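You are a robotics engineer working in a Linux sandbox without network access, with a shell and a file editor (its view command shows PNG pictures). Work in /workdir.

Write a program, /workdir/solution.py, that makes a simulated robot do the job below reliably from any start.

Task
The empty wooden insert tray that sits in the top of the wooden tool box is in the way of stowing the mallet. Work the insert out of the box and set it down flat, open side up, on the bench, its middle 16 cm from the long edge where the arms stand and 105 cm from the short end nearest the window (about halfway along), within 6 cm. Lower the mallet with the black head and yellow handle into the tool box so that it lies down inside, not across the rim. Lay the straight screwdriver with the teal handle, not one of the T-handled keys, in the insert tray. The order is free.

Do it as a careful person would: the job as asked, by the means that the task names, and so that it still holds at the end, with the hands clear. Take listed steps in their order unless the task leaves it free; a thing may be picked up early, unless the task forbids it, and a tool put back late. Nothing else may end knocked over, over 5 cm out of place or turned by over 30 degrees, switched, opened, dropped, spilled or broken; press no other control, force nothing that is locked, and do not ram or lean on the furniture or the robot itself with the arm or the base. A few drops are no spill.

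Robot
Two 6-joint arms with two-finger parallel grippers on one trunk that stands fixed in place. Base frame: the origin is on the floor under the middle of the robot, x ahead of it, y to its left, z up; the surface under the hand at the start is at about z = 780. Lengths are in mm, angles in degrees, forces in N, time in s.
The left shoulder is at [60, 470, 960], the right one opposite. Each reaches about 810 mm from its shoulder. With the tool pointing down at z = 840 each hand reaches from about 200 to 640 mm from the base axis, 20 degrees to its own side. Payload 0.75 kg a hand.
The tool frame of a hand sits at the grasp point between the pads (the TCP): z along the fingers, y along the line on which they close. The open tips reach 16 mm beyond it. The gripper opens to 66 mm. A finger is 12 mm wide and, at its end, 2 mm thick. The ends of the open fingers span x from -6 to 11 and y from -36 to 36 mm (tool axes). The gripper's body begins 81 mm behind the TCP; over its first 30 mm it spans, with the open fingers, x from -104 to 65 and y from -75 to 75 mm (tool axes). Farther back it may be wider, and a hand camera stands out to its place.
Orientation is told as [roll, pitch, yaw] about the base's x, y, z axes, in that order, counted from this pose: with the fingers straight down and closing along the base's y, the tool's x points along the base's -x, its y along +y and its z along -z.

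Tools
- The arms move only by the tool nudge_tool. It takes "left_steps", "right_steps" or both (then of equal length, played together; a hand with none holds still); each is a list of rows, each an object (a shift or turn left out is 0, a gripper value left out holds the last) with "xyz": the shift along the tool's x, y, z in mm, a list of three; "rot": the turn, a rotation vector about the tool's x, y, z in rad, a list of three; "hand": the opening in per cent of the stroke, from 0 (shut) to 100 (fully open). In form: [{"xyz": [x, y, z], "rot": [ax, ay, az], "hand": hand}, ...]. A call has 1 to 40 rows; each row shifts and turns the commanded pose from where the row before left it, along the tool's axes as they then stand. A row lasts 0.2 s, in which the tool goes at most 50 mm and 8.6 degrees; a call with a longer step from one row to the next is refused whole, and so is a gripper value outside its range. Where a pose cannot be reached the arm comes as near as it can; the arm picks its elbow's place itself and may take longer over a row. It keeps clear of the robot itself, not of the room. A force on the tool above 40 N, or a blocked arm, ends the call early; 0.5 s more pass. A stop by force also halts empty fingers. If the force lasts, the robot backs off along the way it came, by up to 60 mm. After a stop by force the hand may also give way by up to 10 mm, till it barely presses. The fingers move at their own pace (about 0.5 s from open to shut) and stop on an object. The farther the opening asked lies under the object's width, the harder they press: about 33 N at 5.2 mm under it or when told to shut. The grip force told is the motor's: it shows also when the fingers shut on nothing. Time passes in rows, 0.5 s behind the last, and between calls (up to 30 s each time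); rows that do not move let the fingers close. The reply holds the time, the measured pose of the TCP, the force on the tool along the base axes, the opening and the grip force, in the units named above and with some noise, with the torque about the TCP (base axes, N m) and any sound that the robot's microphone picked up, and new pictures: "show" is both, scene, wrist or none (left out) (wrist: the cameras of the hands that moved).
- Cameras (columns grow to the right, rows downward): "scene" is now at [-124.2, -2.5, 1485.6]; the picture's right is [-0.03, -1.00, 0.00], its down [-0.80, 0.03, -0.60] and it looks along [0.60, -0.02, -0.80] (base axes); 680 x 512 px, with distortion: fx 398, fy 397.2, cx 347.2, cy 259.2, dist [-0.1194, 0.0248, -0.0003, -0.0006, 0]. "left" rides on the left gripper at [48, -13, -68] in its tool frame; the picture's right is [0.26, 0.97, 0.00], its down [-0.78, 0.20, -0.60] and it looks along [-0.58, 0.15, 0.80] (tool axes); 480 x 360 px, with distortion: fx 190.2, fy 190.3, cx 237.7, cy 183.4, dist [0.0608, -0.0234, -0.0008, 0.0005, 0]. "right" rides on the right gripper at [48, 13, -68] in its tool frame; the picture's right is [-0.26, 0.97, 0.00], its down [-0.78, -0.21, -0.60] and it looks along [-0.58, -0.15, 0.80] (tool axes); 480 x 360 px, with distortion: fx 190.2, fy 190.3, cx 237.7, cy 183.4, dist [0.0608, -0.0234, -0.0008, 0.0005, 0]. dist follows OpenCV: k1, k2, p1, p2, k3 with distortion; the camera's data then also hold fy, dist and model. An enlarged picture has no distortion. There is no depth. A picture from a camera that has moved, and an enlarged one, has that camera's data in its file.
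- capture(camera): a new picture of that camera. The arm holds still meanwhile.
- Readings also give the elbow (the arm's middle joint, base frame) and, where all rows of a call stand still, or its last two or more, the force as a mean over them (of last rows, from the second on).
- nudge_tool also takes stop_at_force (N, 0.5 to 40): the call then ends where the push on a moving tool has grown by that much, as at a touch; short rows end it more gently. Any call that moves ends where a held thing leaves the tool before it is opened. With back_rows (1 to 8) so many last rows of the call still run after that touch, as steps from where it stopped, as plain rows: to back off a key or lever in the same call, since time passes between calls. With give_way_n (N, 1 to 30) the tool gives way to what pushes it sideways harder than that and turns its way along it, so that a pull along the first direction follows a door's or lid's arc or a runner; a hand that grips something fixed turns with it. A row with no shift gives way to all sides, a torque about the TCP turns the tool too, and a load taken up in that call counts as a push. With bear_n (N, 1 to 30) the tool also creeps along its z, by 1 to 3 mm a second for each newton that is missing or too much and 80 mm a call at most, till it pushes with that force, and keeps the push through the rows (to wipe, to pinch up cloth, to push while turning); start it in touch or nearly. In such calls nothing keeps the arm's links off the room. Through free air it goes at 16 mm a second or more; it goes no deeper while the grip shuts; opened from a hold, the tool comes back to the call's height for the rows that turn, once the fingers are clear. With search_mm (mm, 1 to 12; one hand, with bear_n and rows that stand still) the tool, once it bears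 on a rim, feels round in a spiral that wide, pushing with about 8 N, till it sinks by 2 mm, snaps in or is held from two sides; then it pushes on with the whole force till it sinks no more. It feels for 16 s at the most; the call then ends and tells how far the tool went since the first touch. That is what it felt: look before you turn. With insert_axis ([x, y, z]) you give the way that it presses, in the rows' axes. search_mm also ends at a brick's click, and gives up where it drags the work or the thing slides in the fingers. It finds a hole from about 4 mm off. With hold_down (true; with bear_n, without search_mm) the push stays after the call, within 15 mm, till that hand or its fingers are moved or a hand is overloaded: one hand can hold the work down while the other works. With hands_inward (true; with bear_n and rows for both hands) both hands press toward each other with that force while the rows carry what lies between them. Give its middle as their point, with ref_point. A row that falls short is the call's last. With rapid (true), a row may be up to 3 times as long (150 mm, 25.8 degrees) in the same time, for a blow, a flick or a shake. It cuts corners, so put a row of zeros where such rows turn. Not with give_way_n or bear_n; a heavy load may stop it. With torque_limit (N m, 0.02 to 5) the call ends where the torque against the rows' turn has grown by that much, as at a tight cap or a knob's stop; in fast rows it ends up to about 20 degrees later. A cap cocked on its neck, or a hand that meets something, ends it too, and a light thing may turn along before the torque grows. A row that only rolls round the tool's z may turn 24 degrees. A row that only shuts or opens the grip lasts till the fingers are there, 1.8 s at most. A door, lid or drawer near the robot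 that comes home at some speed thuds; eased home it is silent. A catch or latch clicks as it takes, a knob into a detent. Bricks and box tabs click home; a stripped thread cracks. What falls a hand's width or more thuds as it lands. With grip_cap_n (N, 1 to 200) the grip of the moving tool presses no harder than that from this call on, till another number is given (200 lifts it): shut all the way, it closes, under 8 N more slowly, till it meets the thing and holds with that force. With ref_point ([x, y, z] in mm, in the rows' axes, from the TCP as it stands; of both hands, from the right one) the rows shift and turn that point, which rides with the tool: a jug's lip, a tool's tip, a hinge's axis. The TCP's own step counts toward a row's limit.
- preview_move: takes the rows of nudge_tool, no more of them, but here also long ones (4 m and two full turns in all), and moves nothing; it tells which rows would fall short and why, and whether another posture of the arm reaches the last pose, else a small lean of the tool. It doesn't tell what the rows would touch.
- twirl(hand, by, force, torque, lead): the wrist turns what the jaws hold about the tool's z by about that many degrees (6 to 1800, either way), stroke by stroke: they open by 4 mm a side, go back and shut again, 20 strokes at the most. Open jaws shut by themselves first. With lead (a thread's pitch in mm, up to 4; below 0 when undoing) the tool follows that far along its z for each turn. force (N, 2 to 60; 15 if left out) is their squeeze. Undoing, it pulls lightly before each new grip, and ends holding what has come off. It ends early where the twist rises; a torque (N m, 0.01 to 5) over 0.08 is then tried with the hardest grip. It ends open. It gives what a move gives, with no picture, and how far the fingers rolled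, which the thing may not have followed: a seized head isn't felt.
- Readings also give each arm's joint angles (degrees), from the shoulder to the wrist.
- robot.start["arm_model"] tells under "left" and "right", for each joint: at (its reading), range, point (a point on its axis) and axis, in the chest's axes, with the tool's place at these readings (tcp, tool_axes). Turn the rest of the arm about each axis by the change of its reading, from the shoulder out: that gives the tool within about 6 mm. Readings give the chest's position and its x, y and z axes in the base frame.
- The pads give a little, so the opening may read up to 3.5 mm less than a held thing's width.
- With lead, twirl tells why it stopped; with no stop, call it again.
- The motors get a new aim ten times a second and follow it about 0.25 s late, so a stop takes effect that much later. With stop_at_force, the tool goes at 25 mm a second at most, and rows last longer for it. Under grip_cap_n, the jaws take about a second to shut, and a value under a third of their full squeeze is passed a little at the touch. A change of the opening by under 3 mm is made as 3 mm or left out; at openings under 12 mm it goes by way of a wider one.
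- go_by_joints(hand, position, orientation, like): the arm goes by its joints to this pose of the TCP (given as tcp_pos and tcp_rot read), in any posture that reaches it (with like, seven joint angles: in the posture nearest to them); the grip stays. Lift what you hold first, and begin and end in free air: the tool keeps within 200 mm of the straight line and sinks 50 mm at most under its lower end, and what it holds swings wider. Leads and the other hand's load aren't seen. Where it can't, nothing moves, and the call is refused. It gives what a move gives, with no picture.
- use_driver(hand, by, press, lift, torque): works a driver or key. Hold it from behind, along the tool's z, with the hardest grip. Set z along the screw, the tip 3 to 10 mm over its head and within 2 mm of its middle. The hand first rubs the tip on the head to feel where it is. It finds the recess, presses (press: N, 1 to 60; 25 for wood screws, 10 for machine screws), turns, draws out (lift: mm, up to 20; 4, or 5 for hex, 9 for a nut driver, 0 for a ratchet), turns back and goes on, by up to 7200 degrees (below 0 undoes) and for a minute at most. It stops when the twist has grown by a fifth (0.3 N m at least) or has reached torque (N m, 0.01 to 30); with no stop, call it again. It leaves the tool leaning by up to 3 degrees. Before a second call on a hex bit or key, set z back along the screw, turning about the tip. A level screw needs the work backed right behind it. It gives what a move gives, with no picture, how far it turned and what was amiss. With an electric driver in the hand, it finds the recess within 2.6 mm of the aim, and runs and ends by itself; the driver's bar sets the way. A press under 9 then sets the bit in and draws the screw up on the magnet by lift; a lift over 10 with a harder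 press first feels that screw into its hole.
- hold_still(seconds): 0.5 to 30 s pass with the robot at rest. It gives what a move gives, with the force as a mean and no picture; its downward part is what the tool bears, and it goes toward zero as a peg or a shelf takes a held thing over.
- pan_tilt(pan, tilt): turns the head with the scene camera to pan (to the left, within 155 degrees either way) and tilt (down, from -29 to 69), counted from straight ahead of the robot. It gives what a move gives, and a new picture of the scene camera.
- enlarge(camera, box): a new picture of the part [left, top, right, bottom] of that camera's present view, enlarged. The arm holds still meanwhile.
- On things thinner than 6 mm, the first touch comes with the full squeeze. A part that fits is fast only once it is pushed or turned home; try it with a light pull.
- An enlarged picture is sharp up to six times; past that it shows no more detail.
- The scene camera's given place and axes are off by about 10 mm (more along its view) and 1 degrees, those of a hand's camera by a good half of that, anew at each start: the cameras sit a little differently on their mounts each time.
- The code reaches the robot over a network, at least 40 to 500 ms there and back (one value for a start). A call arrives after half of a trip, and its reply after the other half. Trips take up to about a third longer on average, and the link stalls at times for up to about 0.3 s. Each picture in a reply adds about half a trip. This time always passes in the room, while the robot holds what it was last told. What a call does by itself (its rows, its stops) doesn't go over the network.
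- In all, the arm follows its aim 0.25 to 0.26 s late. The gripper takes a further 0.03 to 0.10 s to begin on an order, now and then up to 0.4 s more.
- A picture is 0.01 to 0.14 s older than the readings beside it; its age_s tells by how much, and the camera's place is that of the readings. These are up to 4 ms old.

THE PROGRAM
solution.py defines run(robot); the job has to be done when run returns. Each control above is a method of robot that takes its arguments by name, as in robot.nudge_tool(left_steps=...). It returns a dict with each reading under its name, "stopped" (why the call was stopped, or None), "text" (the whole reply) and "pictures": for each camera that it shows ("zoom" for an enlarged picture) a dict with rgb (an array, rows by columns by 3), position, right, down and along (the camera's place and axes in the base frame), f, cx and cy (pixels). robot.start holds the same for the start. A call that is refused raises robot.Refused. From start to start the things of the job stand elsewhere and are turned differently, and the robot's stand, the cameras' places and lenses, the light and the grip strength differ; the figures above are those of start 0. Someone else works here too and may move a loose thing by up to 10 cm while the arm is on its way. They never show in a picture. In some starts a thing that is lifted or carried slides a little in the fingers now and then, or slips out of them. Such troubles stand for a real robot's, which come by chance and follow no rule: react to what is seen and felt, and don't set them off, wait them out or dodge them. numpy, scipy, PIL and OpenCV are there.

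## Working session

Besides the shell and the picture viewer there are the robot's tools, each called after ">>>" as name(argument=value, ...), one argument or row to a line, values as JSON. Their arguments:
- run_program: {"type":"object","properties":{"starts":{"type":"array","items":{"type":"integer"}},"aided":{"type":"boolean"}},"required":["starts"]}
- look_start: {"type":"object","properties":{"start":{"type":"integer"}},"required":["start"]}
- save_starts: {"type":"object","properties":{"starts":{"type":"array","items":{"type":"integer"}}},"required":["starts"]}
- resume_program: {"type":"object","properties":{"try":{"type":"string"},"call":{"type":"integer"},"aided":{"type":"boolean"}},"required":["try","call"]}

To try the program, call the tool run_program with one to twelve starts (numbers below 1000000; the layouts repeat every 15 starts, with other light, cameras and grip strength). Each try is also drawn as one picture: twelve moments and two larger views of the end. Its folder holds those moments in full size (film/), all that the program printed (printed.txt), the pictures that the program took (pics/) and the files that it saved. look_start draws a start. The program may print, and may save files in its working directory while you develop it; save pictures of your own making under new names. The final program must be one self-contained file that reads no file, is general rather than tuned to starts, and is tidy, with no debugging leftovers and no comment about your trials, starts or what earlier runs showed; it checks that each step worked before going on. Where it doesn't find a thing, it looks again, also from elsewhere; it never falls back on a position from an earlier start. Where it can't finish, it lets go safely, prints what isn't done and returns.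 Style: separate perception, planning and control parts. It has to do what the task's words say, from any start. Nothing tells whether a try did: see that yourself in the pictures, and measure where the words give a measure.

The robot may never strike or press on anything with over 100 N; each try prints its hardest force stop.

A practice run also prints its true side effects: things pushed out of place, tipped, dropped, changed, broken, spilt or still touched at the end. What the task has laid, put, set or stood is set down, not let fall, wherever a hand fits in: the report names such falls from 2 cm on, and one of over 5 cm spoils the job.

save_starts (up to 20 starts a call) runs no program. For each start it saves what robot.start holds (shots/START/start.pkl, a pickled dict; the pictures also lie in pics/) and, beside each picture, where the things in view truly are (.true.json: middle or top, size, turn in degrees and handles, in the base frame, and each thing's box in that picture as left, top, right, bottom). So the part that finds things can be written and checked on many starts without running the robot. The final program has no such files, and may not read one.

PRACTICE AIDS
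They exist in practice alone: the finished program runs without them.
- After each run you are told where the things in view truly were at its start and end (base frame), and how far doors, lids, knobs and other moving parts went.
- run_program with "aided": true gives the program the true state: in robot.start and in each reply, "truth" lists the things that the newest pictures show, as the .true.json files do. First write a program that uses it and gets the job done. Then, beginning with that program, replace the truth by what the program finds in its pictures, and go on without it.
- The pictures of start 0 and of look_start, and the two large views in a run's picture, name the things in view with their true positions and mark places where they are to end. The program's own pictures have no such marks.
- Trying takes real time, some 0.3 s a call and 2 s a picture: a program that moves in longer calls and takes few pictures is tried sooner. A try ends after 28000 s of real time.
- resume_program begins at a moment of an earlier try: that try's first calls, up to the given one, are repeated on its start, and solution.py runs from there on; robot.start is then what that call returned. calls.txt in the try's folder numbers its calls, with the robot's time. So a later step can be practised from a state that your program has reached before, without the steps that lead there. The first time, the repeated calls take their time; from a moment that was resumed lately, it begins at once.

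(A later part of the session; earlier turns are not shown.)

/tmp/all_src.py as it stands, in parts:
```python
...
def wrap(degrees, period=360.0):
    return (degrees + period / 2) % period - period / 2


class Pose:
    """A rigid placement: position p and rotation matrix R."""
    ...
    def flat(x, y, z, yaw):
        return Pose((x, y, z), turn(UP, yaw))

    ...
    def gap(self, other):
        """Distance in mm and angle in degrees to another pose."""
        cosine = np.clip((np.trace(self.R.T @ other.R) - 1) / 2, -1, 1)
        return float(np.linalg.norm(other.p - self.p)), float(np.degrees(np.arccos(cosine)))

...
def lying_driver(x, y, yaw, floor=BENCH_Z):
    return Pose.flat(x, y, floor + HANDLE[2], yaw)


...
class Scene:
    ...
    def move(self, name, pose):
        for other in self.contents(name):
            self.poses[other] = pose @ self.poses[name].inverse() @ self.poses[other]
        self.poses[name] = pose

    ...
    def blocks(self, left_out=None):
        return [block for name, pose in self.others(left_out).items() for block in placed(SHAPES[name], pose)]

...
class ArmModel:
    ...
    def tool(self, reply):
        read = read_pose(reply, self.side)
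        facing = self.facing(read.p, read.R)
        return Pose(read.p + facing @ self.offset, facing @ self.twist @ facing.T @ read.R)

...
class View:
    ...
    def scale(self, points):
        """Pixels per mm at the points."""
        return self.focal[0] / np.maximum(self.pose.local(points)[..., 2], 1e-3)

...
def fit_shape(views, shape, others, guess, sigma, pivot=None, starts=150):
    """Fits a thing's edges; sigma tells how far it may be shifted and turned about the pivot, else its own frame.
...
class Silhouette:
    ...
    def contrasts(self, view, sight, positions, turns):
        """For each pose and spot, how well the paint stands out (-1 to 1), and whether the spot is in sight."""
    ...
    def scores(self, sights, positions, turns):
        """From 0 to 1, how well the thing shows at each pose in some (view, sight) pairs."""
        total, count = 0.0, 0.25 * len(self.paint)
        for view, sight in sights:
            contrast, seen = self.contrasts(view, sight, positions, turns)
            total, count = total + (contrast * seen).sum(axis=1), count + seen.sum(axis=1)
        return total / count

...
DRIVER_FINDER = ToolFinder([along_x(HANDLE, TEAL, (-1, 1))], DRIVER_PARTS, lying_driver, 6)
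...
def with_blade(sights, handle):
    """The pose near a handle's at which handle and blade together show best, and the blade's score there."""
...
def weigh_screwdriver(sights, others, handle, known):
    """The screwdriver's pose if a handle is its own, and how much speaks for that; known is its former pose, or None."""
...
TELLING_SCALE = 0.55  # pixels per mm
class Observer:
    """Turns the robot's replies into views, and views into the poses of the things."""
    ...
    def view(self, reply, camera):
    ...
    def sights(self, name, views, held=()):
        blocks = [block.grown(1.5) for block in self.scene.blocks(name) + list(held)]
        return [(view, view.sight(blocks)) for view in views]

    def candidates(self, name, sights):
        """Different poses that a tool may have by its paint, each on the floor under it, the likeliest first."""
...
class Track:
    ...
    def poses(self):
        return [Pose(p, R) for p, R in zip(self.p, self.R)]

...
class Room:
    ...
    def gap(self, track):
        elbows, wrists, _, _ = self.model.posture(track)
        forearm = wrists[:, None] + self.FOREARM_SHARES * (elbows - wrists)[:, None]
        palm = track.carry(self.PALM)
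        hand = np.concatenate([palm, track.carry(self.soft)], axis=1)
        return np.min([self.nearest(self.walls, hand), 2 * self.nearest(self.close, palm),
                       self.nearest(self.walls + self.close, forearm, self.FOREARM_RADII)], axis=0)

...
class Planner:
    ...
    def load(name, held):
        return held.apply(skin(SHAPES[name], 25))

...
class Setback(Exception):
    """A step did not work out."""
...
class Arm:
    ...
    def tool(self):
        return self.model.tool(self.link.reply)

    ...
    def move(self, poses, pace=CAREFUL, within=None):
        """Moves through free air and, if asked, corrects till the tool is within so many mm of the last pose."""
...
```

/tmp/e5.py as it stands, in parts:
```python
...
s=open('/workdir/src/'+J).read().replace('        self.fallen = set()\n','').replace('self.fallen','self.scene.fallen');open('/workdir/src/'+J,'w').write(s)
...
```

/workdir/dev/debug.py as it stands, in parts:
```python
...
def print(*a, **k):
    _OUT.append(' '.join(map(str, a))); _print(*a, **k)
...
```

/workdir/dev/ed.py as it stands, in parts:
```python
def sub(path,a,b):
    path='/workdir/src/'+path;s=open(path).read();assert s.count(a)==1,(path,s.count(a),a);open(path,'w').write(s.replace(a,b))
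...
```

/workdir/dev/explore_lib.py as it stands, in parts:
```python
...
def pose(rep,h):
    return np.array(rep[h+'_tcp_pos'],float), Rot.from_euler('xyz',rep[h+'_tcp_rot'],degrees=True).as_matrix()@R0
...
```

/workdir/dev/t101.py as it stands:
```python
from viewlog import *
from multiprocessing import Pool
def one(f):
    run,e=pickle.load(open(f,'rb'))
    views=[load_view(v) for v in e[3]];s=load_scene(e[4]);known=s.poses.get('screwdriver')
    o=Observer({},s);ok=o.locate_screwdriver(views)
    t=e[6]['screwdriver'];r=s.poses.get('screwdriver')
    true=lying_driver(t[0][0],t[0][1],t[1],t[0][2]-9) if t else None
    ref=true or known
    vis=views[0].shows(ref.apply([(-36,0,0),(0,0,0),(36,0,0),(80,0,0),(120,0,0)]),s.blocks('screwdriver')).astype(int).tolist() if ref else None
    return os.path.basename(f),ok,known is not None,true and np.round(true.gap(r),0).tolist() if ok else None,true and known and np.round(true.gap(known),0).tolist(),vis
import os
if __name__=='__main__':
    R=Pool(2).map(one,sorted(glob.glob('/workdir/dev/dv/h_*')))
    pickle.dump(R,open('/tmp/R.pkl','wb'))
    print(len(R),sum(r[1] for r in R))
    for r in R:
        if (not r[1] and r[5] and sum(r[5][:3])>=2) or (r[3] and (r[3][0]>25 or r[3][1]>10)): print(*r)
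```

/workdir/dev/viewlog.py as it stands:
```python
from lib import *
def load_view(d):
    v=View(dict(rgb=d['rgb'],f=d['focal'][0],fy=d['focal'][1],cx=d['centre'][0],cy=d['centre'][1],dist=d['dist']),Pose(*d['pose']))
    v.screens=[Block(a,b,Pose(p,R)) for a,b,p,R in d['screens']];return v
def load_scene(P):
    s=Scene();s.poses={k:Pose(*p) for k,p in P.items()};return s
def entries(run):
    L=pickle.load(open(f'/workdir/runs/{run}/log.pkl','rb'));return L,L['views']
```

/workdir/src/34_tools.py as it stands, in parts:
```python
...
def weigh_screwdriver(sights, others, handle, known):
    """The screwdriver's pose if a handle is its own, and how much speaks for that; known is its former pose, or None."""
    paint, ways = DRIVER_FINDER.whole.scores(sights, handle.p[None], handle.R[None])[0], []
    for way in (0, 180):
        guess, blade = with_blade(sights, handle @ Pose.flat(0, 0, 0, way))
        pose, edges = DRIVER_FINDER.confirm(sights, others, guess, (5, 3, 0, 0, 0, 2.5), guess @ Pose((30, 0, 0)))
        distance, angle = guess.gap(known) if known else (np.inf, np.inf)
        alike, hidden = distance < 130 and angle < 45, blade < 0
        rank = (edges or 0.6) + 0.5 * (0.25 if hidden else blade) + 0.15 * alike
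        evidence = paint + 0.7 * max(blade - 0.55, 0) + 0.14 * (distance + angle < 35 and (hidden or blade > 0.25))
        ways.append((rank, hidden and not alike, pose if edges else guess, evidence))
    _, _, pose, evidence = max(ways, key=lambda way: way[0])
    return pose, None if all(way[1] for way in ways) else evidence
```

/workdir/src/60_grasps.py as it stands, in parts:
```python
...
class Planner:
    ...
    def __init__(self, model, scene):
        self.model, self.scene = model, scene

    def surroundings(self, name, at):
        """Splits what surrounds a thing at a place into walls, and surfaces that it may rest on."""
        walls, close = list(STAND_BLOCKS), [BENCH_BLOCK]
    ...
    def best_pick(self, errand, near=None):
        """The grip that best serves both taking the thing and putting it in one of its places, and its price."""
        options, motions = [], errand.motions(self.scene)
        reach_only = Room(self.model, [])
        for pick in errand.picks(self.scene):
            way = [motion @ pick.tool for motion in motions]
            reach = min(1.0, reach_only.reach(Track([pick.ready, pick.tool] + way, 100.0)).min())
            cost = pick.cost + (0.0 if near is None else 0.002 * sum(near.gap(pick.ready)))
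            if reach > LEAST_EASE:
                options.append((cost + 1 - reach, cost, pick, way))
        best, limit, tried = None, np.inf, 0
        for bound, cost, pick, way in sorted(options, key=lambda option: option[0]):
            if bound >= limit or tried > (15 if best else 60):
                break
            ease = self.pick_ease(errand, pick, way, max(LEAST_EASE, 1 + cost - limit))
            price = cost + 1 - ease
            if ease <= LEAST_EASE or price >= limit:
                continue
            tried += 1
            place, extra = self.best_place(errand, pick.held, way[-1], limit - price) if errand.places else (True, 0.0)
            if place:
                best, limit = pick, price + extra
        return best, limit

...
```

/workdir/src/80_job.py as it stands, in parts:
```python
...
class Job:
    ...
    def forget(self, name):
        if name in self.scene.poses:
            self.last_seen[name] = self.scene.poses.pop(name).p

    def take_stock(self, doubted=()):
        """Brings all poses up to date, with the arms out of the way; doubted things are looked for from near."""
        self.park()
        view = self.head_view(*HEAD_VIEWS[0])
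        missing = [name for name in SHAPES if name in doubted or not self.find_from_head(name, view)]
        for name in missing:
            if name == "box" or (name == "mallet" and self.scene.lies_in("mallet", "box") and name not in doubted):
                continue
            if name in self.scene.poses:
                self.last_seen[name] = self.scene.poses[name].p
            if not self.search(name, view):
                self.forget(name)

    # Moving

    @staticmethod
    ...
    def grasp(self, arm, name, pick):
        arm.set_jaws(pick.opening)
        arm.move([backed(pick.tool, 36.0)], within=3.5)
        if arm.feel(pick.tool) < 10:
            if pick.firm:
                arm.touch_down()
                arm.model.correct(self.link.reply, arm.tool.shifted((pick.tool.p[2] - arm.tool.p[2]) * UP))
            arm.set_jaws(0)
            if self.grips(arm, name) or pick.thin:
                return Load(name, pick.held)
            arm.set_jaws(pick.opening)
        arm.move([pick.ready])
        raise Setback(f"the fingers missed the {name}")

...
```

```bash
cd /workdir/dev && cat > t103.py <<'E'
from viewlog import *
from multiprocessing import Pool
import os
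def glare(sights,pose):
    # share of the outline's spots with a burnt-out inside and not outside, and paint with those counted
    S=DRIVER_FINDER.whole;view,sight=sights[0]
    c,seen=S.contrasts(view,sight,pose.p[None],pose.R[None])
    old=view.paints
    burnt=np.clip((cv2.GaussianBlur(view.rgb[...,1].astype(np.float32),(0,0),0.7)-240)/12,0,1)
    view.paints=np.dstack([burnt]*3)
    b,_=S.contrasts(view,sight,pose.p[None],pose.R[None]);view.paints=old
    n=0.25*len(S.paint)+seen.sum()
    return float((np.where(b>0.1,np.maximum(c,b),c)*seen).sum()/n),float(seen.mean())
def one(f):
    run,e=pickle.load(open(f,'rb'))
    views=[load_view(v) for v in e[3]];s=load_scene(e[4]);known=s.poses.get('screwdriver')
    o=Observer({},s);sights=o.sights('screwdriver',views);others=s.blocks('screwdriver')
    t=e[6]['screwdriver'];true=lying_driver(t[0][0],t[0][1],t[1],t[0][2]-9) if t else None
    out=[]
    for h in o.candidates('screwdriver',sights):
        sc=views[0].scale(h.p)
        if sc<=TELLING_SCALE: continue
        p,ev=weigh_screwdriver(sights,others,h,known)
        paint=DRIVER_FINDER.whole.scores(sights,h.p[None],h.R[None])[0]
        g,blade=with_blade(sights,h if abs(wrap(h.yaw-p.yaw))<90 else h@Pose.flat(0,0,0,180))
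        edges=fit_shape(views,DRIVER_FINDER.shape,others,p,(1,1,0,0,0,1))[1] or 0
        p2,seen=glare(sights,p)
        out.append(dict(f=os.path.basename(f)[:-4],ev=ev,paint=paint,paintp=DRIVER_FINDER.whole.scores(sights,p.p[None],p.R[None])[0],paint2=p2,seen=seen,blade=blade,edges=edges,scale=sc,
                        known=known and p.gap(known),true=true and p.gap(true),pose=(p.p,p.R)))
    return out
if __name__=='__main__':
    R=Pool(2).map(one,sorted(glob.glob('/workdir/dev/dv/*')),chunksize=8)
    pickle.dump(R,open('/workdir/dev/driver_feats.pkl','wb'))
E
time python t103.py && python - <<'E'
import pickle,numpy as np
R=pickle.load(open('driver_feats.pkl','rb'))
C=[c for r in R for c in r]
def lab(c):
    if c['true'] is None: return None
    return c['true'][0]<40
for kind in 'hz':
  for l in (True,False):
    S=[c for c in C if c['f'][0]==kind and lab(c)==l]
    print(kind,l,len(S))
    for k in ('paint','paint2','blade','edges','scale'): print('   ',k,np.percentile([c[k] for c in S],[0,1,5,25,50,75,95,99,100]).round(2))
    print('    ev',np.percentile([c['ev'] or 0 for c in S],[0,1,5,25,50,75,95,99,100]).round(2))
E
```

```text
h True 231
    paint [0.27 0.33 0.44 0.62 0.65 0.68 0.7  0.7  0.7 ]
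    paint2 [0.24 0.33 0.44 0.6  0.63 0.67 0.7  0.7  0.7 ]
    blade [-1.   -1.   -1.   -1.    0.51  0.85  0.93  0.94  0.95]
    edges [0.   0.23 0.52 0.73 0.82 0.88 0.93 0.95 0.96]
    scale [0.58 0.58 0.6  0.78 1.32 1.48 1.73 1.9  2.4 ]
    ev [0.   0.28 0.53 0.73 0.82 0.98 1.08 1.12 1.12]
h False 62
    paint [0.22 0.23 0.24 0.31 0.35 0.41 0.52 0.53 0.55]
    paint2 [0.21 0.21 0.23 0.29 0.34 0.38 0.49 0.52 0.53]
    blade [-1.   -1.   -1.   -1.   -1.    0.19  0.52  0.59  0.62]
    edges [0.   0.   0.   0.   0.   0.49 0.59 0.75 0.75]
    scale [0.56 0.57 0.58 0.62 0.86 1.09 1.28 1.73 2.32]
    ev [0.   0.   0.01 0.29 0.35 0.41 0.52 0.53 0.55]
z True 780
    paint [0.22 0.25 0.42 0.55 0.63 0.66 0.68 0.69 0.7 ]
    paint2 [0.17 0.23 0.42 0.54 0.61 0.65 0.67 0.68 0.69]
    blade [-1.   -1.   -1.   -1.    0.81  0.89  0.95  0.95  0.96]
    edges [0.   0.   0.   0.75 0.81 0.86 0.91 0.94 0.95]
    scale [1.41 1.42 1.53 1.62 1.68 1.81 1.83 1.85 1.99]
    ev [0.   0.   0.41 0.7  0.83 0.99 1.07 1.08 1.09]
z False 785
    paint [0.22 0.23 0.25 0.3  0.34 0.42 0.48 0.51 0.54]
    paint2 [0.03 0.11 0.18 0.26 0.31 0.38 0.45 0.49 0.54]
    blade [-1.   -1.   -1.   -1.    0.39  0.53  0.66  0.72  0.82]
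    edges [0.   0.   0.   0.   0.51 0.6  0.68 0.73 0.78]
    scale [1.22 1.25 1.37 1.43 1.53 1.63 1.75 1.87 1.93]
    ev [0.   0.   0.   0.3  0.36 0.43 0.48 0.52 0.56]
real	7m34.482s
user	14m27.166s
sys	0m14.041s
```

```bash
cd /workdir/dev && python - <<'E'
import pickle,numpy as np
R=pickle.load(open('driver_feats.pkl','rb'))
C=[c for r in R for c in r]
def show(c): print(c['f'],'ev',c['ev'] and round(c['ev'],2),' '.join(f"{k} {c[k]:.2f}" for k in ('paint','paint2','seen','blade','edges','scale')),'known',c['known'] and np.round(c['known']),'true',c['true'] and np.round(c['true']))
print('true, weak:')
for r in R:
    T=[c for c in r if (c['true'] and c['true'][0]<40) or (not c['true'] and c['known'] and c['known'][0]<30)]
    if T:
        c=max(T,key=lambda c:c['ev'] or 0)
        if (c['ev'] or 0)<0.66: show(c)
print('false, strong')
for c in C:
    if c['true'] and c['true'][0]>=40 and (c['paint']+0.7*max(c['blade']-0.55,0)+0.7*max(c['edges']-0.6,0))>0.58: show(c)
E
```

```text
true, weak:
h_022_start126_021 ev 0.61 paint 0.61 paint2 0.58 seen 0.72 blade 0.54 edges 0.80 scale 0.61 known None true [2. 1.]
h_022_start126_060 ev 0.61 paint 0.61 paint2 0.57 seen 0.72 blade 0.47 edges 0.78 scale 0.60 known None true [5. 0.]
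h_022_start126_108 ev 0.61 paint 0.61 paint2 0.58 seen 0.72 blade 0.47 edges 0.69 scale 0.62 known None true [3. 2.]
h_022_start126_147 ev 0.61 paint 0.61 paint2 0.57 seen 0.72 blade 0.48 edges 0.80 scale 0.61 known None true [5. 1.]
h_022_start126_201 ev 0.61 paint 0.61 paint2 0.57 seen 0.72 blade 0.46 edges 0.78 scale 0.61 known None true [3. 2.]
h_022_start127_140 ev 0.65 paint 0.65 paint2 0.64 seen 0.97 blade -1.00 edges 0.94 scale 0.59 known None true [7. 1.]
h_022_start128_147 ev 0.63 paint 0.63 paint2 0.62 seen 0.67 blade -1.00 edges 0.82 scale 1.85 known [49.  0.] true [11.  0.]
h_022_start128_156 ev 0.65 paint 0.65 paint2 0.65 seen 1.00 blade 0.53 edges 0.81 scale 0.80 known None true [11.  0.]
h_022_start128_164 ev 0.62 paint 0.62 paint2 0.61 seen 1.00 blade 0.45 edges 0.71 scale 0.59 known None true [12.  2.]
h_022_start131_157 ev 0.63 paint 0.49 paint2 0.52 seen 1.00 blade -1.00 edges 0.77 scale 1.30 known [10.  1.] true [13.  1.]
h_023_start126_108 ev 0.66 paint 0.52 paint2 0.50 seen 1.00 blade -1.00 edges 0.59 scale 1.31 known [8. 1.] true [3. 1.]
h_024_start145_020 ev 0.64 paint 0.64 paint2 0.62 seen 1.00 blade 0.51 edges 0.59 scale 0.59 known None true [7. 1.]
h_029_start198_020 ev 0.66 paint 0.65 paint2 0.57 seen 1.00 blade 0.56 edges 0.73 scale 0.65 known None true [10.  1.]
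h_032_start250_020 ev 0.62 paint 0.62 paint2 0.60 seen 1.00 blade 0.54 edges 0.71 scale 0.61 known None true [4. 2.]
h_033_start242_245 ev None paint 0.55 paint2 0.47 seen 0.97 blade -1.00 edges 0.75 scale 0.71 known None true [13.  2.]
h_033_start242_248 ev 0.54 paint 0.54 paint2 0.50 seen 1.00 blade -1.00 edges 0.65 scale 0.72 known None true [13.  2.]
h_033_start242_251 ev 0.6 paint 0.60 paint2 0.60 seen 1.00 blade -1.00 edges 0.49 scale 0.58 known None true [12.  7.]
h_033_start242_254 ev 0.65 paint 0.51 paint2 0.54 seen 1.00 blade -1.00 edges 0.79 scale 1.23 known [ 7. 10.] true [14.  3.]
h_033_start242_256 ev 0.66 paint 0.52 paint2 0.53 seen 1.00 blade -1.00 edges 0.78 scale 1.29 known [0. 1.] true [14.  2.]
h_033_start249_118 ev 0.66 paint 0.66 paint2 0.65 seen 0.86 blade -1.00 edges 0.80 scale 0.69 known None true [22.  8.]
h_035_start303_118 ev 0.65 paint 0.51 paint2 0.47 seen 1.00 blade -1.00 edges 0.74 scale 1.50 known [5. 1.] true None
h_035_start314_094 ev 0.6 paint 0.46 paint2 0.57 seen 1.00 blade -1.00 edges 0.90 scale 1.37 known [7. 0.] true None
h_037_start311_122 ev 0.65 paint 0.51 paint2 0.53 seen 1.00 blade -1.00 edges 0.56 scale 1.32 known [5. 1.] true [8. 1.]
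h_038_start1008_118 ev 0.62 paint 0.48 paint2 0.57 seen 1.00 blade -1.00 edges 0.75 scale 1.44 known [10.  1.] true None
h_038_start1016_229 ev 0.66 paint 0.52 paint2 0.51 seen 1.00 blade -1.00 edges 0.74 scale 1.42 known [6. 0.] true None
h_038_start1016_249 ev 0.5 paint 0.36 paint2 0.49 seen 0.86 blade -1.00 edges 0.55 scale 2.06 known [2. 1.] true None
h_039_start326_130 ev 0.64 paint 0.50 paint2 0.50 seen 1.00 blade -1.00 edges 0.54 scale 1.36 known [5. 2.] true None
h_040_start1016_149 ev 0.65 paint 0.51 paint2 0.53 seen 1.00 blade 0.37 edges 0.76 scale 1.50 known [8. 2.] true None
h_040_start2006_166 ev 0.47 paint 0.47 paint2 0.49 seen 1.00 blade 0.19 edges 0.73 scale 1.33 known [9. 2.] true None
h_040_start326_133 ev 0.65 paint 0.51 paint2 0.52 seen 1.00 blade -1.00 edges 0.66 scale 1.28 known [5. 1.] true None
h_051_start4006_117 ev 0.55 paint 0.34 paint2 0.46 seen 1.00 blade 0.65 edges 0.72 scale 1.45 known [8. 1.] true [12.  1.]
h_051_start4006_129 ev 0.52 paint 0.29 paint2 0.39 seen 1.00 blade 0.69 edges 0.72 scale 1.49 known [5. 1.] true [13.  1.]
h_051_start4006_138 ev 0.6 paint 0.51 paint2 0.52 seen 1.00 blade 0.68 edges 0.77 scale 0.66 known None true [15.  1.]
h_051_start4006_141 ev 0.62 paint 0.44 paint2 0.52 seen 1.00 blade 0.61 edges 0.70 scale 1.39 known [2. 1.] true [14.  0.]
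h_051_start4008_021 ev None paint 0.52 paint2 0.52 seen 1.00 blade -1.00 edges 0.83 scale 0.90 known None true [9. 1.]
h_051_start4008_134 ev 0.64 paint 0.50 paint2 0.57 seen 1.00 blade -1.00 edges 0.89 scale 1.54 known [15.  0.] true [9. 1.]
z_022_start120_137 ev None paint 0.42 paint2 0.30 seen 0.14 blade -1.00 edges 0.84 scale 1.83 known None true [  6. 180.]
z_022_start122_015 ev 0.64 paint 0.41 paint2 0.43 seen 0.56 blade 0.89 edges 0.88 scale 1.41 known None true [9. 1.]
z_022_start123_015 ev 0.56 paint 0.56 paint2 0.50 seen 0.58 blade -1.00 edges 0.78 scale 1.61 known None true [7. 0.]
z_022_start123_016 ev 0.36 paint 0.36 paint2 0.37 seen 0.28 blade 0.20 edges 0.77 scale 1.65 known None true [7. 0.]
z_022_start123_017 ev None paint 0.47 paint2 0.42 seen 0.31 blade -1.00 edges 0.77 scale 1.61 known None true [7. 1.]
z_022_start123_018 ev 0.56 paint 0.56 paint2 0.51 seen 0.58 blade -1.00 edges 0.80 scale 1.54 known None true [6. 0.]
z_022_start126_015 ev 0.53 paint 0.53 paint2 0.55 seen 0.72 blade -1.00 edges 0.88 scale 1.83 known None true [9. 0.]
z_022_start126_017 ev None paint 0.50 paint2 0.49 seen 0.50 blade -1.00 edges 0.85 scale 1.83 known None true [  1. 180.]
z_022_start126_018 ev None paint 0.46 paint2 0.46 seen 0.28 blade -1.00 edges 0.00 scale 1.84 known None true [  6. 179.]
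z_022_start126_054 ev 0.54 paint 0.54 paint2 0.55 seen 0.72 blade -1.00 edges 0.88 scale 1.83 known None true [9. 0.]
z_022_start126_056 ev None paint 0.48 paint2 0.47 seen 0.44 blade -1.00 edges 0.75 scale 1.85 known None true [1. 0.]
z_022_start126_057 ev None paint 0.46 paint2 0.46 seen 0.28 blade -1.00 edges 0.00 scale 1.84 known None true [  6. 179.]
z_022_start126_102 ev 0.53 paint 0.53 paint2 0.55 seen 0.72 blade -1.00 edges 0.88 scale 1.83 known None true [9. 0.]
z_022_start126_104 ev None paint 0.50 paint2 0.49 seen 0.50 blade -1.00 edges 0.86 scale 1.83 known None true [  1. 180.]
z_022_start126_105 ev None paint 0.46 paint2 0.46 seen 0.28 blade -1.00 edges 0.00 scale 1.84 known None true [  6. 179.]
z_022_start126_141 ev 0.53 paint 0.53 paint2 0.55 seen 0.72 blade -1.00 edges 0.87 scale 1.83 known None true [9. 0.]
z_022_start126_143 ev None paint 0.48 paint2 0.48 seen 0.47 blade -1.00 edges 0.00 scale 1.84 known None true [ 14. 178.]
z_022_start126_144 ev None paint 0.46 paint2 0.46 seen 0.28 blade -1.00 edges 0.00 scale 1.84 known None true [  6. 180.]
z_022_start126_195 ev 0.53 paint 0.53 paint2 0.55 seen 0.72 blade -1.00 edges 0.88 scale 1.83 known None true [9. 0.]
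z_022_start126_197 ev None paint 0.50 paint2 0.49 seen 0.50 blade -1.00 edges 0.87 scale 1.83 known None true [  1. 180.]
z_022_start126_198 ev None paint 0.46 paint2 0.46 seen 0.28 blade -1.00 edges 0.00 scale 1.84 known None true [  6. 179.]
z_022_start127_118 ev 0.65 paint 0.65 paint2 0.63 seen 0.64 blade 0.00 edges 0.67 scale 1.70 known None true [11.  1.]
z_022_start128_151 ev 0.65 paint 0.65 paint2 0.65 seen 0.75 blade -1.00 edges 0.91 scale 1.58 known None true [10.  0.]
z_022_start129_015 ev 0.62 paint 0.62 paint2 0.60 seen 0.75 blade -1.00 edges 0.92 scale 1.82 known None true [17.  0.]
z_022_start129_017 ev None paint 0.24 paint2 0.25 seen 0.11 blade -1.00 edges 0.00 scale 1.91 known None true [ 32. 158.]
z_023_start126_015 ev 0.54 paint 0.54 paint2 0.55 seen 0.72 blade -1.00 edges 0.90 scale 1.84 known None true [10.  0.]
z_023_start126_017 ev None paint 0.49 paint2 0.49 seen 0.36 blade -1.00 edges 0.00 scale 1.83 known None true [ 14. 180.]
z_024_start138_015 ev 0.56 paint 0.56 paint2 0.52 seen 0.58 blade 0.43 edges 0.81 scale 1.59 known None true [3. 1.]
z_024_start138_016 ev 0.57 paint 0.57 paint2 0.52 seen 0.58 blade 0.48 edges 0.81 scale 1.59 known None true [3. 1.]
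z_024_start138_018 ev 0.5 paint 0.50 paint2 0.44 seen 0.31 blade 0.50 edges 0.81 scale 1.61 known None true [2. 1.]
z_024_start141_015 ev 0.57 paint 0.57 paint2 0.54 seen 0.72 blade -1.00 edges 0.86 scale 1.68 known None true [12.  1.]
z_024_start141_016 ev None paint 0.29 paint2 0.36 seen 0.28 blade -1.00 edges 0.00 scale 1.71 known None true [ 17. 177.]
z_024_start141_017 ev 0.54 paint 0.54 paint2 0.50 seen 0.67 blade -1.00 edges 0.94 scale 1.68 known None true [11.  0.]
z_024_start144_015 ev 0.63 paint 0.63 paint2 0.57 seen 0.86 blade -1.00 edges 0.82 scale 1.71 known None true [16.  1.]
z_024_start145_015 ev 0.54 paint 0.54 paint2 0.54 seen 0.50 blade -1.00 edges 0.00 scale 1.65 known None true [14.  1.]
z_024_start145_016 ev 0.54 paint 0.54 paint2 0.54 seen 0.50 blade -1.00 edges 0.00 scale 1.69 known None true [13.  0.]
z_024_start145_017 ev 0.54 paint 0.54 paint2 0.54 seen 0.50 blade -1.00 edges 0.00 scale 1.66 known None true [13.  0.]
z_026_start169_072 ev 0.57 paint 0.23 paint2 0.18 seen 0.56 blade 0.84 edges 0.59 scale 1.81 known [2. 0.] true [8. 0.]
z_026_start169_089 ev 0.57 paint 0.23 paint2 0.18 seen 0.56 blade 0.84 edges 0.53 scale 1.82 known [7. 1.] true [8. 0.]
z_026_start169_102 ev 0.56 paint 0.22 paint2 0.18 seen 0.56 blade 0.84 edges 0.55 scale 1.82 known [6. 0.] true [7. 1.]
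z_026_start169_115 ev 0.57 paint 0.23 paint2 0.18 seen 0.56 blade 0.84 edges 0.51 scale 1.81 known [3. 1.] true [8. 0.]
z_026_start169_135 ev 0.56 paint 0.23 paint2 0.18 seen 0.56 blade 0.82 edges 0.58 scale 1.82 known [7. 1.] true [7. 1.]
z_027_start171_015 ev 0.65 paint 0.65 paint2 0.64 seen 0.72 blade -1.00 edges 0.88 scale 1.77 known None true [14.  0.]
z_027_start174_015 ev 0.65 paint 0.65 paint2 0.63 seen 0.75 blade -1.00 edges 0.90 scale 1.60 known None true [12.  1.]
z_028_start186_015 ev 0.61 paint 0.61 paint2 0.59 seen 0.67 blade -1.00 edges 0.94 scale 1.57 known None true [10.  0.]
z_028_start189_015 ev 0.64 paint 0.64 paint2 0.61 seen 0.81 blade -1.00 edges 0.80 scale 1.81 known None true [14.  1.]
z_028_start190_015 ev 0.56 paint 0.56 paint2 0.56 seen 0.50 blade -1.00 edges 0.00 scale 1.55 known None true [19.  1.]
z_028_start190_016 ev 0.55 paint 0.55 paint2 0.55 seen 0.50 blade -1.00 edges 0.00 scale 1.57 known None true [18.  3.]
z_028_start190_017 ev 0.56 paint 0.56 paint2 0.56 seen 0.50 blade -1.00 edges 0.00 scale 1.54 known None true [18.  2.]
z_029_start198_015 ev 0.55 paint 0.55 paint2 0.50 seen 0.58 blade 0.48 edges 0.83 scale 1.83 known None true [6. 0.]
z_029_start198_017 ev None paint 0.25 paint2 0.25 seen 0.14 blade -1.00 edges 0.00 scale 1.99 known None true [ 32. 107.]
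z_029_start201_015 ev 0.65 paint 0.65 paint2 0.64 seen 0.72 blade -1.00 edges 0.87 scale 1.83 known None true [13.  0.]
z_029_start204_015 ev 0.64 paint 0.64 paint2 0.60 seen 0.78 blade -1.00 edges 0.86 scale 1.66 known None true [8. 0.]
z_031_start228_015 ev 0.56 paint 0.56 paint2 0.51 seen 0.58 blade 0.50 edges 0.82 scale 1.64 known None true [17.  0.]
z_031_start228_016 ev 0.55 paint 0.55 paint2 0.51 seen 0.61 blade 0.48 edges 0.83 scale 1.64 known None true [17.  0.]
z_031_start228_017 ev None paint 0.26 paint2 0.30 seen 0.17 blade -1.00 edges 0.00 scale 1.64 known None true [17. 94.]
z_031_start231_015 ev 0.64 paint 0.64 paint2 0.61 seen 0.72 blade -1.00 edges 0.93 scale 1.64 known None true [20.  0.]
z_031_start234_015 ev 0.65 paint 0.65 paint2 0.61 seen 0.72 blade -1.00 edges 0.93 scale 1.67 known None true [17.  1.]
z_031_start235_015 ev 0.54 paint 0.54 paint2 0.54 seen 0.44 blade -1.00 edges 0.00 scale 1.52 known None true [13.  2.]
z_031_start235_016 ev 0.53 paint 0.53 paint2 0.53 seen 0.39 blade -1.00 edges 0.00 scale 1.55 known None true [17.  1.]
z_031_start235_017 ev 0.53 paint 0.53 paint2 0.53 seen 0.39 blade -1.00 edges 0.00 scale 1.54 known None true [17.  1.]
z_032_start246_015 ev 0.52 paint 0.52 paint2 0.57 seen 0.69 blade -1.00 edges 0.89 scale 1.72 known None true [18.  2.]
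z_032_start246_016 ev None paint 0.27 paint2 0.27 seen 0.11 blade -1.00 edges 0.00 scale 1.77 known None true [ 29. 157.]
z_032_start246_017 ev 0.52 paint 0.52 paint2 0.52 seen 0.56 blade -1.00 edges 0.00 scale 1.73 known None true [25.  0.]
z_032_start246_018 ev None paint 0.42 paint2 0.46 seen 0.36 blade -1.00 edges 0.00 scale 1.71 known None true [ 18. 175.]
z_032_start250_015 ev 0.39 paint 0.39 paint2 0.39 seen 0.39 blade -1.00 edges 0.00 scale 1.65 known None true [12.  1.]
z_032_start250_016 ev 0.42 paint 0.42 paint2 0.43 seen 0.44 blade -1.00 edges 0.00 scale 1.68 known None true [11.  2.]
z_032_start250_017 ev 0.43 paint 0.43 paint2 0.43 seen 0.44 blade -1.00 edges 0.00 scale 1.65 known None true [11.  3.]
z_032_start250_038 ev 0.55 paint 0.41 paint2 0.41 seen 0.42 blade -1.00 edges 0.00 scale 1.65 known [7. 4.] true [10.  2.]
z_032_start250_039 ev 0.58 paint 0.44 paint2 0.44 seen 0.44 blade -1.00 edges 0.00 scale 1.68 known [8. 1.] true [11.  0.]
z_032_start250_040 ev 0.57 paint 0.43 paint2 0.43 seen 0.44 blade -1.00 edges 0.00 scale 1.64 known [8. 1.] true [11.  1.]
z_032_start250_066 ev 0.56 paint 0.42 paint2 0.42 seen 0.42 blade -1.00 edges 0.00 scale 1.65 known [8. 1.] true [12.  1.]
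z_032_start250_067 ev 0.58 paint 0.44 paint2 0.44 seen 0.44 blade -1.00 edges 0.00 scale 1.66 known [8. 1.] true [12.  1.]
z_032_start250_068 ev 0.58 paint 0.44 paint2 0.44 seen 0.44 blade -1.00 edges 0.00 scale 1.64 known [7. 2.] true [11.  0.]
z_032_start250_091 ev 0.58 paint 0.44 paint2 0.44 seen 0.44 blade -1.00 edges 0.00 scale 1.65 known [14.  2.] true [11.  0.]
z_032_start250_092 ev 0.58 paint 0.44 paint2 0.44 seen 0.44 blade -1.00 edges 0.00 scale 1.66 known [15.  2.] true [12.  0.]
z_032_start250_093 ev 0.57 paint 0.43 paint2 0.43 seen 0.44 blade -1.00 edges 0.00 scale 1.65 known [14.  4.] true [11.  2.]
z_032_start250_121 ev 0.57 paint 0.43 paint2 0.43 seen 0.44 blade -1.00 edges 0.00 scale 1.64 known [13.  2.] true [11.  0.]
z_032_start250_122 ev 0.57 paint 0.43 paint2 0.43 seen 0.44 blade -1.00 edges 0.00 scale 1.66 known [14.  2.] true [11.  0.]
z_032_start250_123 ev 0.56 paint 0.42 paint2 0.42 seen 0.44 blade -1.00 edges 0.00 scale 1.65 known [12.  3.] true [10.  1.]
z_032_start250_124 ev 0.57 paint 0.43 paint2 0.43 seen 0.44 blade -1.00 edges 0.00 scale 1.65 known [13.  4.] true [11.  2.]
z_032_start250_163 ev 0.58 paint 0.44 paint2 0.44 seen 0.44 blade -1.00 edges 0.00 scale 1.65 known [14.  2.] true [11.  0.]
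z_032_start250_164 ev 0.58 paint 0.44 paint2 0.44 seen 0.44 blade -1.00 edges 0.00 scale 1.66 known [15.  3.] true [12.  1.]
z_032_start250_165 ev 0.55 paint 0.41 paint2 0.41 seen 0.44 blade -1.00 edges 0.00 scale 1.65 known [13.  2.] true [10.  0.]
z_032_start265_015 ev 0.48 paint 0.48 paint2 0.49 seen 0.44 blade -1.00 edges 0.00 scale 1.58 known None true [13.  1.]
z_032_start265_016 ev 0.48 paint 0.48 paint2 0.49 seen 0.44 blade -1.00 edges 0.00 scale 1.61 known None true [13.  0.]
z_032_start265_017 ev 0.48 paint 0.48 paint2 0.49 seen 0.44 blade -1.00 edges 0.00 scale 1.58 known None true [13.  1.]
z_032_start265_018 ev 0.48 paint 0.48 paint2 0.49 seen 0.44 blade -1.00 edges 0.00 scale 1.59 known None true [13.  0.]
z_032_start265_040 ev 0.62 paint 0.48 paint2 0.48 seen 0.44 blade -1.00 edges 0.00 scale 1.58 known [10.  1.] true [11.  0.]
z_032_start265_058 ev 0.62 paint 0.48 paint2 0.49 seen 0.44 blade -1.00 edges 0.00 scale 1.59 known [1. 0.] true [12.  0.]
z_033_start241_145 ev None paint 0.40 paint2 0.40 seen 0.31 blade -1.00 edges 0.00 scale 1.68 known None true [ 36. 173.]
z_033_start242_239 ev 0.55 paint 0.55 paint2 0.53 seen 0.81 blade 0.14 edges 0.74 scale 1.80 known None true [16.  9.]
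z_033_start249_015 ev 0.6 paint 0.60 paint2 0.57 seen 0.75 blade -1.00 edges 0.88 scale 1.80 known None true [8. 0.]
z_033_start249_113 ev 0.59 paint 0.59 paint2 0.57 seen 0.67 blade 0.14 edges 0.61 scale 1.82 known None true [22.  8.]
z_033_start252_015 ev 0.64 paint 0.64 paint2 0.62 seen 0.83 blade -1.00 edges 0.82 scale 1.57 known None true [9. 0.]
z_033_start252_121 ev 0.62 paint 0.62 paint2 0.62 seen 0.97 blade -1.00 edges 0.80 scale 1.67 known None true [5. 0.]
z_035_start310_038 ev 0.65 paint 0.51 paint2 0.51 seen 0.44 blade -1.00 edges 0.00 scale 1.65 known [6. 2.] true None
z_037_start309_015 ev 0.63 paint 0.63 paint2 0.61 seen 0.78 blade -1.00 edges 0.89 scale 1.58 known None true [12.  1.]
z_037_start312_015 ev 0.65 paint 0.65 paint2 0.61 seen 0.83 blade -1.00 edges 0.83 scale 1.82 known None true [15.  1.]
z_043_start12_015 ev 0.65 paint 0.65 paint2 0.63 seen 0.83 blade -1.00 edges 0.86 scale 1.71 known None true [14.  2.]
z_044_start12_015 ev 0.65 paint 0.65 paint2 0.64 seen 0.83 blade -1.00 edges 0.86 scale 1.71 known None true [16.  2.]
z_044_start6_015 ev 0.6 paint 0.60 paint2 0.56 seen 0.67 blade -1.00 edges 0.94 scale 1.62 known None true [13.  0.]
z_051_start4006_015 ev 0.6 paint 0.54 paint2 0.52 seen 0.50 blade 0.63 edges 0.70 scale 1.67 known None true [16.  2.]
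z_051_start4006_121 ev 0.58 paint 0.55 paint2 0.53 seen 0.50 blade 0.59 edges 0.73 scale 1.67 known None true [16.  1.]
z_051_start4006_122 ev None paint 0.37 paint2 0.38 seen 0.22 blade -1.00 edges 0.00 scale 1.69 known None true [29.  3.]
z_051_start4006_133 ev 0.56 paint 0.55 paint2 0.53 seen 0.50 blade 0.57 edges 0.74 scale 1.67 known None true [16.  2.]
z_051_start4006_134 ev None paint 0.38 paint2 0.38 seen 0.22 blade -1.00 edges 0.00 scale 1.70 known None true [28.  4.]
z_051_start4008_015 ev 0.41 paint 0.41 paint2 0.42 seen 0.67 blade 0.23 edges 0.85 scale 1.61 known None true [23.  1.]
z_051_start4008_016 ev 0.26 paint 0.26 paint2 0.30 seen 0.61 blade 0.00 edges 0.19 scale 1.56 known None true [  7. 157.]
z_051_start4008_017 ev 0.26 paint 0.26 paint2 0.29 seen 0.61 blade -1.00 edges 0.30 scale 1.59 known None true [  7. 159.]
z_051_start4008_018 ev 0.56 paint 0.35 paint2 0.37 seen 0.44 blade 0.86 edges 0.85 scale 1.60 known None true [23.  1.]
false, strong
h_031_start235_200 ev None paint 0.49 paint2 0.50 seen 0.81 blade -1.00 edges 0.75 scale 0.99 known [168. 165.] true [164. 164.]
h_051_start4008_021 ev 0.52 paint 0.52 paint2 0.48 seen 1.00 blade -1.00 edges 0.75 scale 0.74 known None true [205.  18.]
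z_024_start138_017 ev 0.53 paint 0.53 paint2 0.37 seen 0.44 blade 0.39 edges 0.68 scale 1.55 known None true [214.  27.]
z_025_start151_111 ev 0.56 paint 0.50 paint2 0.45 seen 0.50 blade 0.63 edges 0.66 scale 1.32 known [315.  88.] true [308.  88.]
```

```bash
cd /workdir && for d in runs/0*; do if grep -q "tray has slipped" $d/printed.txt 2>/dev/null; then echo "$(basename $d) n=$(grep -c 'tray has slipped' $d/printed.txt) drop=$(grep -c '^DROP' $d/printed.txt) $(tail -1 $d/printed.txt | cut -c1-40)"; fi; done; ls -d runs/0* | wc -l; cat src/70_control.py
```

```text
015_start47 n=2 drop=0 Not done: the mallet does not lie in the
022_start133 n=1 drop=0 Done.
023_start125 n=1 drop=0 Done.
023_start127 n=1 drop=0 Not done: the insert tray is not in its 
024_start135 n=1 drop=1 Not done: practice ended early.
024_start136 n=1 drop=1 Not done: practice ended early.
024_start137 n=1 drop=1 Not done: practice ended early.
024_start138 n=1 drop=1 Not done: practice ended early.
024_start139 n=1 drop=1 Not done: practice ended early.
024_start140 n=1 drop=1 Not done: practice ended early.
024_start141 n=1 drop=1 Not done: practice ended early.
024_start142 n=1 drop=1 Not done: practice ended early.
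024_start144 n=1 drop=1 Not done: practice ended early.
024_start145 n=1 drop=1 Not done: practice ended early.
024_start146 n=1 drop=1 Not done: practice ended early.
026_start165 n=2 drop=1 cv2.error: std::bad_alloc
026_start166 n=1 drop=1 Not done: practice ended early.
026_start167 n=1 drop=1 Not done: practice ended early.
026_start168 n=2 drop=1 cv2.error: std::bad_alloc
026_start169 n=1 drop=1 Not done: the insert tray is not in its 
026_start170 n=1 drop=1 Not done: practice ended early.
027_start171 n=1 drop=1 Not done: practice ended early.
027_start172 n=1 drop=1 Not done: practice ended early.
027_start173 n=1 drop=1 Not done: the insert tray is not in its 
027_start174 n=1 drop=1 Not done: practice ended early.
030_start213 n=1 drop=0 Done.
030_start214 n=2 drop=0 Done.
032_start240 n=1 drop=1 Not done: practice ended early.
032_start265 n=1 drop=1 Not done: practice ended early.
033_start242 n=1 drop=1 Not done: practice ended early.
034_start241 n=1 drop=1 Done.
035_start303 n=1 drop=0 Done.
035_start313 n=1 drop=0 Done.
038_start1009 n=1 drop=0 Done.
038_start1013 n=1 drop=0 Done.
039_start1016 n=2 drop=0 Done.
040_start1016 n=1 drop=0 Done.
040_start2006 n=2 drop=0 Done.
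042_start3011 n=1 drop=0 Done.
042_start3013 n=1 drop=0 Not done: the insert tray is not in its 
043_start12 n=1 drop=1 Not done: practice ended early.
043_start13 n=2 drop=1 Not done: practice ended early.
043_start4 n=1 drop=1 Not done: practice ended early.
044_start12 n=1 drop=1 Not done: practice ended early.
044_start3013 n=1 drop=1 Not done: practice ended early.
044_start4 n=1 drop=1 Not done: practice ended early.
044_start6 n=1 drop=1 Not done: practice ended early.
050_start4006 n=1 drop=0 Not done: the insert tray is not in its 
050_start4010 n=3 drop=0 Done.
050_start4013 n=1 drop=0 Done.
217
# ----------------------------------------------------------------------------
# Control
# ----------------------------------------------------------------------------

class Setback(Exception):
    """A step did not work out."""


class Link:
    """The robot, with the last reply that held readings."""

    def __init__(self, robot):
        self.robot, self.reply = robot, robot.start

    def call(self, control, **arguments):
        try:
            reply = getattr(self.robot, control)(**arguments)
        except self.robot.Refused as refusal:
            raise Setback(f"{control} was refused: {refusal}") from refusal
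        if "left_tcp_pos" in reply:
            self.reply = reply
        return reply


SHOULDER_PLAY, ELBOW_PLAY = 0.0018, 0.55  # degrees that friction holds back: per mm of reach, and in all
REVERSAL = 0.2


def against_friction(model, track, drive):
    """Aims that draw the tool along a track of read poses: shoulder and elbow lead by what their friction holds back.

    The drive tells, from -1 to 1, which way these two joints were last driven; the one at the end is returned too.
    """
    angles = model.joints(track.p, track.R)[0][:, 1:3]
    aims = []
    for pose, change in zip(track.poses(), np.diff(angles, axis=0, prepend=angles[:1])):
        drive = np.clip(drive + change / REVERSAL, -1, 1)
        reach = np.linalg.norm((pose.p - model.shoulder)[:2])
        aims.append(model.swung(pose, drive[0] * SHOULDER_PLAY * reach, drive[1] * ELBOW_PLAY))
    return aims, drive


class Arm:
    """Moves one arm to true tool poses. Its soft joints trail the aim, so the aim keeps the lead that it has."""

    MAX_ROWS = 40
    BRISK, CAREFUL, FEELING = (36.0, 8.0), (20.0, 6.0), (5.0, 1.5)
    TOUCH, BEARING, PROBE, MOST_LEAD, MOST_LAG = 12.0, 4.0, 8.0, 80.0, 25.0

    def __init__(self, link, model):
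        self.link, self.model, self.side = link, model, model.side
        self.aim, self.drive = self.read, np.zeros(2)

    @property
    def read(self):
        return read_pose(self.link.reply, self.side)

    @property
    def tool(self):
        return self.model.tool(self.link.reply)

    @property
    def opening(self):
        return self.model.opening(self.link.reply)

    def nudge(self, rows, **options):
        """Plays some rows. After a stop the robot aims at where the tool is."""
        reply = self.link.call("nudge_tool", **{self.side + "_steps": rows}, **options)
        if reply["stopped"]:
            self.aim, self.drive = self.read, np.zeros(2)
        return reply

    def pause(self, show):
        """Holds still for a moment; returns the readings and the pictures asked for."""
        return self.nudge([{}], show=show)

    def set_jaws(self, opening):
        """A stop by force halts the fingers on their way, so the order is then given again."""
        for _ in range(3):
            if not self.nudge([{"hand": float(np.clip(100 * opening / STROKE, 0, 100))}, {}])["stopped"]:
                return

    def follow(self, aims, **options):
        """Leads the aim through poses a row apart; returns why the robot stopped on the way, or None."""
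        for first in range(0, len(aims), self.MAX_ROWS):
            part = aims[first:first + self.MAX_ROWS]
            steps = [(a.inverse() @ b).six() for a, b in zip([self.aim] + part, part)]
            rows = [{"xyz": step[:3].tolist(), "rot": np.radians(step[3:]).tolist()} for step in steps]
            stopped = self.nudge(rows, **options)["stopped"]
            if stopped:
                return stopped
            self.aim = part[-1]
        return None

    def steer(self, poses, pace, **options):
        """Moves the tool through the poses; returns why the robot stopped on the way, or None."""
        start = self.read
        track = Track([start] + [Pose(*self.model.as_read(pose.p, pose.R)) for pose in poses], *pace)
        aims, self.drive = against_friction(self.model, track, self.drive)
        lead = Pose(self.aim.p - aims[0].p, self.aim.R @ aims[0].R.T) if self.aim.gap(start)[0] < self.MOST_LEAD else Pose()
        aims = Track([self.aim] + [aim.led(lead) for aim in aims[1:]], 1.25 * pace[0], 1.05 * pace[1]).poses()
        stopped = self.follow(aims[1:], **options)
        if self.aim.gap(self.read)[1] > self.MOST_LAG:
            return self.follow(aims[-2::-1]) or "the wrist could not follow, so it went back"
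        return stopped

    def move(self, poses, pace=CAREFUL, within=None):
        """Moves through free air and, if asked, corrects till the tool is within so many mm of the last pose."""
        for _ in range(4):
            stopped = self.steer(poses, pace)
            if stopped:
                raise Setback(f"the {self.side} arm stopped: {stopped}")
            distance, angle = self.tool.gap(poses[-1])
            if distance < (within or 40.0) and angle < (within or 40.0) / 2:
                return
            poses = poses[-1:]
        if distance > 20:
            raise Setback(f"the {self.side} arm did not get where it should")

    def feel(self, target, beyond=0.0):
        """Goes straight to a pose, and on by beyond, till something bears; returns how far it stayed short.

        Friction in the joints can feel like a touch, so only what also stops short, unguarded steps counts.
        The push of these steps is taken back afterwards.
        """
        way, stalls, eased = unit(target.p - self.tool.p), 0, self.aim

        def short():
            return (target.p - self.tool.p) @ way

        for _ in range(10):
            before = short()
            if before < 3.0 or stalls == 2:
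                break
            self.steer([self.tool.toward(target, min(1.0, self.PROBE / before))], self.FEELING)
            stalls = stalls + 1 if before - short() < 2.0 else 0
            if not stalls:
                self.steer([target.shifted(beyond * way)], self.FEELING, stop_at_force=self.TOUCH)
                eased = self.aim
        shortfall = short()
        if stalls:
            self.follow(Track([self.aim, eased], *self.CAREFUL).poses()[1:])
        return shortfall

    def touch_down(self):
        """Creeps straight down till the tool bears lightly on what is just below it."""
        before = self.read
        if not self.nudge([{}] * 6, bear_n=self.BEARING, insert_axis=(self.aim.R.T @ -UP).tolist())["stopped"]:
            self.aim = self.aim.shifted(self.read.p - before.p)
```

```bash
cd /workdir && cat dev/ed.py && cd dev && python - <<'E'
from ed import sub
sub('34_tools.py','''        evidence = paint + 0.7 * max(blade - 0.55, 0) + 0.14 * (distance + angle < 35 and (hidden or blade > 0.25))
''','''        stays = distance + angle < 35 and (hidden or blade > 0.25 or edges > 0.65)
        evidence = paint + 0.7 * max(blade - 0.55, 0) + 0.5 * max(edges - 0.72, 0) + 0.28 * stays
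''')
sub('34_tools.py','''    """The screwdriver's pose if a handle is its own, and how much speaks for that; known is its former pose, or None."""
''','''    """The screwdriver's pose if a handle is its own, and how much speaks for that; known is its former pose, or None.

    Glare can bleach most of the handle, so little of its paint need show where the screwdriver is expected.
    """
''')
sub('60_grasps.py','''        self.model, self.scene = model, scene

    def surroundings''','''        self.model, self.scene = model, scene
        self.failed_grips = []

    def surroundings''')
sub('60_grasps.py','''            cost = pick.cost + (0.0 if near is None else 0.002 * sum(near.gap(pick.ready)))
''','''            cost = pick.cost + (0.0 if near is None else 0.002 * sum(near.gap(pick.ready)))
            cost += sum(0.15 * max(0.0, 1 - sum(tool.gap(pick.tool)) / 60) for tool in self.failed_grips)
''')
sub('80_job.py','''                self.forget(name)
                raise Setback(f"the {name} is not where it was")
''','''                self.forget(name)
                self.planners[arm.side].failed_grips.append(pick.tool)
                raise Setback(f"the {name} does not show where it was")
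''')
sub('80_job.py','''        arm.move([pick.ready])
        raise Setback(f"the fingers missed''','''        self.planners[arm.side].failed_grips.append(pick.tool)
        arm.move([pick.ready])
        raise Setback(f"the fingers missed''')
E
time python t101.py; python - <<'E'
from viewlog import *
pic=json.load(open('/workdir/runs/050_start4008/pics/147_left.json'));print({k:v for k,v in pic.items() if k in('position','age_s')}, list(pic))
E
```

```text
def sub(path,a,b):
    path='/workdir/src/'+path;s=open(path).read();assert s.count(a)==1,(path,s.count(a),a);open(path,'w').write(s.replace(a,b))
def between(path,a,b,new):
    path='/workdir/src/'+path;s=open(path).read();i=s.index(a);j=s.index(b,i) if b else len(s);open(path,'w').write(s[:i]+new+s[j:])
332 293
h_022_start123_037.pkl False False None None [1, 1, 1, 1, 1]
h_022_start126_029.pkl False False None None [1, 1, 1, 1, 1]
h_022_start126_068.pkl False False None None [1, 1, 1, 1, 1]
h_022_start126_116.pkl False False None None [1, 1, 1, 1, 1]
h_022_start126_155.pkl False False None None [1, 1, 1, 1, 1]
h_022_start126_209.pkl False False None None [1, 1, 1, 1, 1]
h_022_start127_132.pkl False False None None [1, 1, 1, 1, 1]
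h_022_start129_020.pkl False False None None [1, 1, 1, 1, 1]
h_033_start242_245.pkl False False None None [1, 1, 1, 1, 1]
h_033_start242_248.pkl False False None None [1, 1, 1, 1, 1]
h_035_start312_166.pkl False True None None [1, 1, 1, 0, 0]
h_036_start307_103.pkl False True None None [1, 1, 1, 1, 1]
h_051_start4008_021.pkl False False None None [1, 1, 1, 0, 0]
h_051_start4008_025.pkl False False None None [1, 1, 1, 1, 1]
{'position': [573.7, 254.9, 924.2], 'age_s': 0.05} ['position', 'right', 'down', 'along', 'f', 'cx', 'cy', 'fy', 'dist', 'model', 'age_s']
real	1m14.408s
user	2m16.442s
sys	0m2.926s
```

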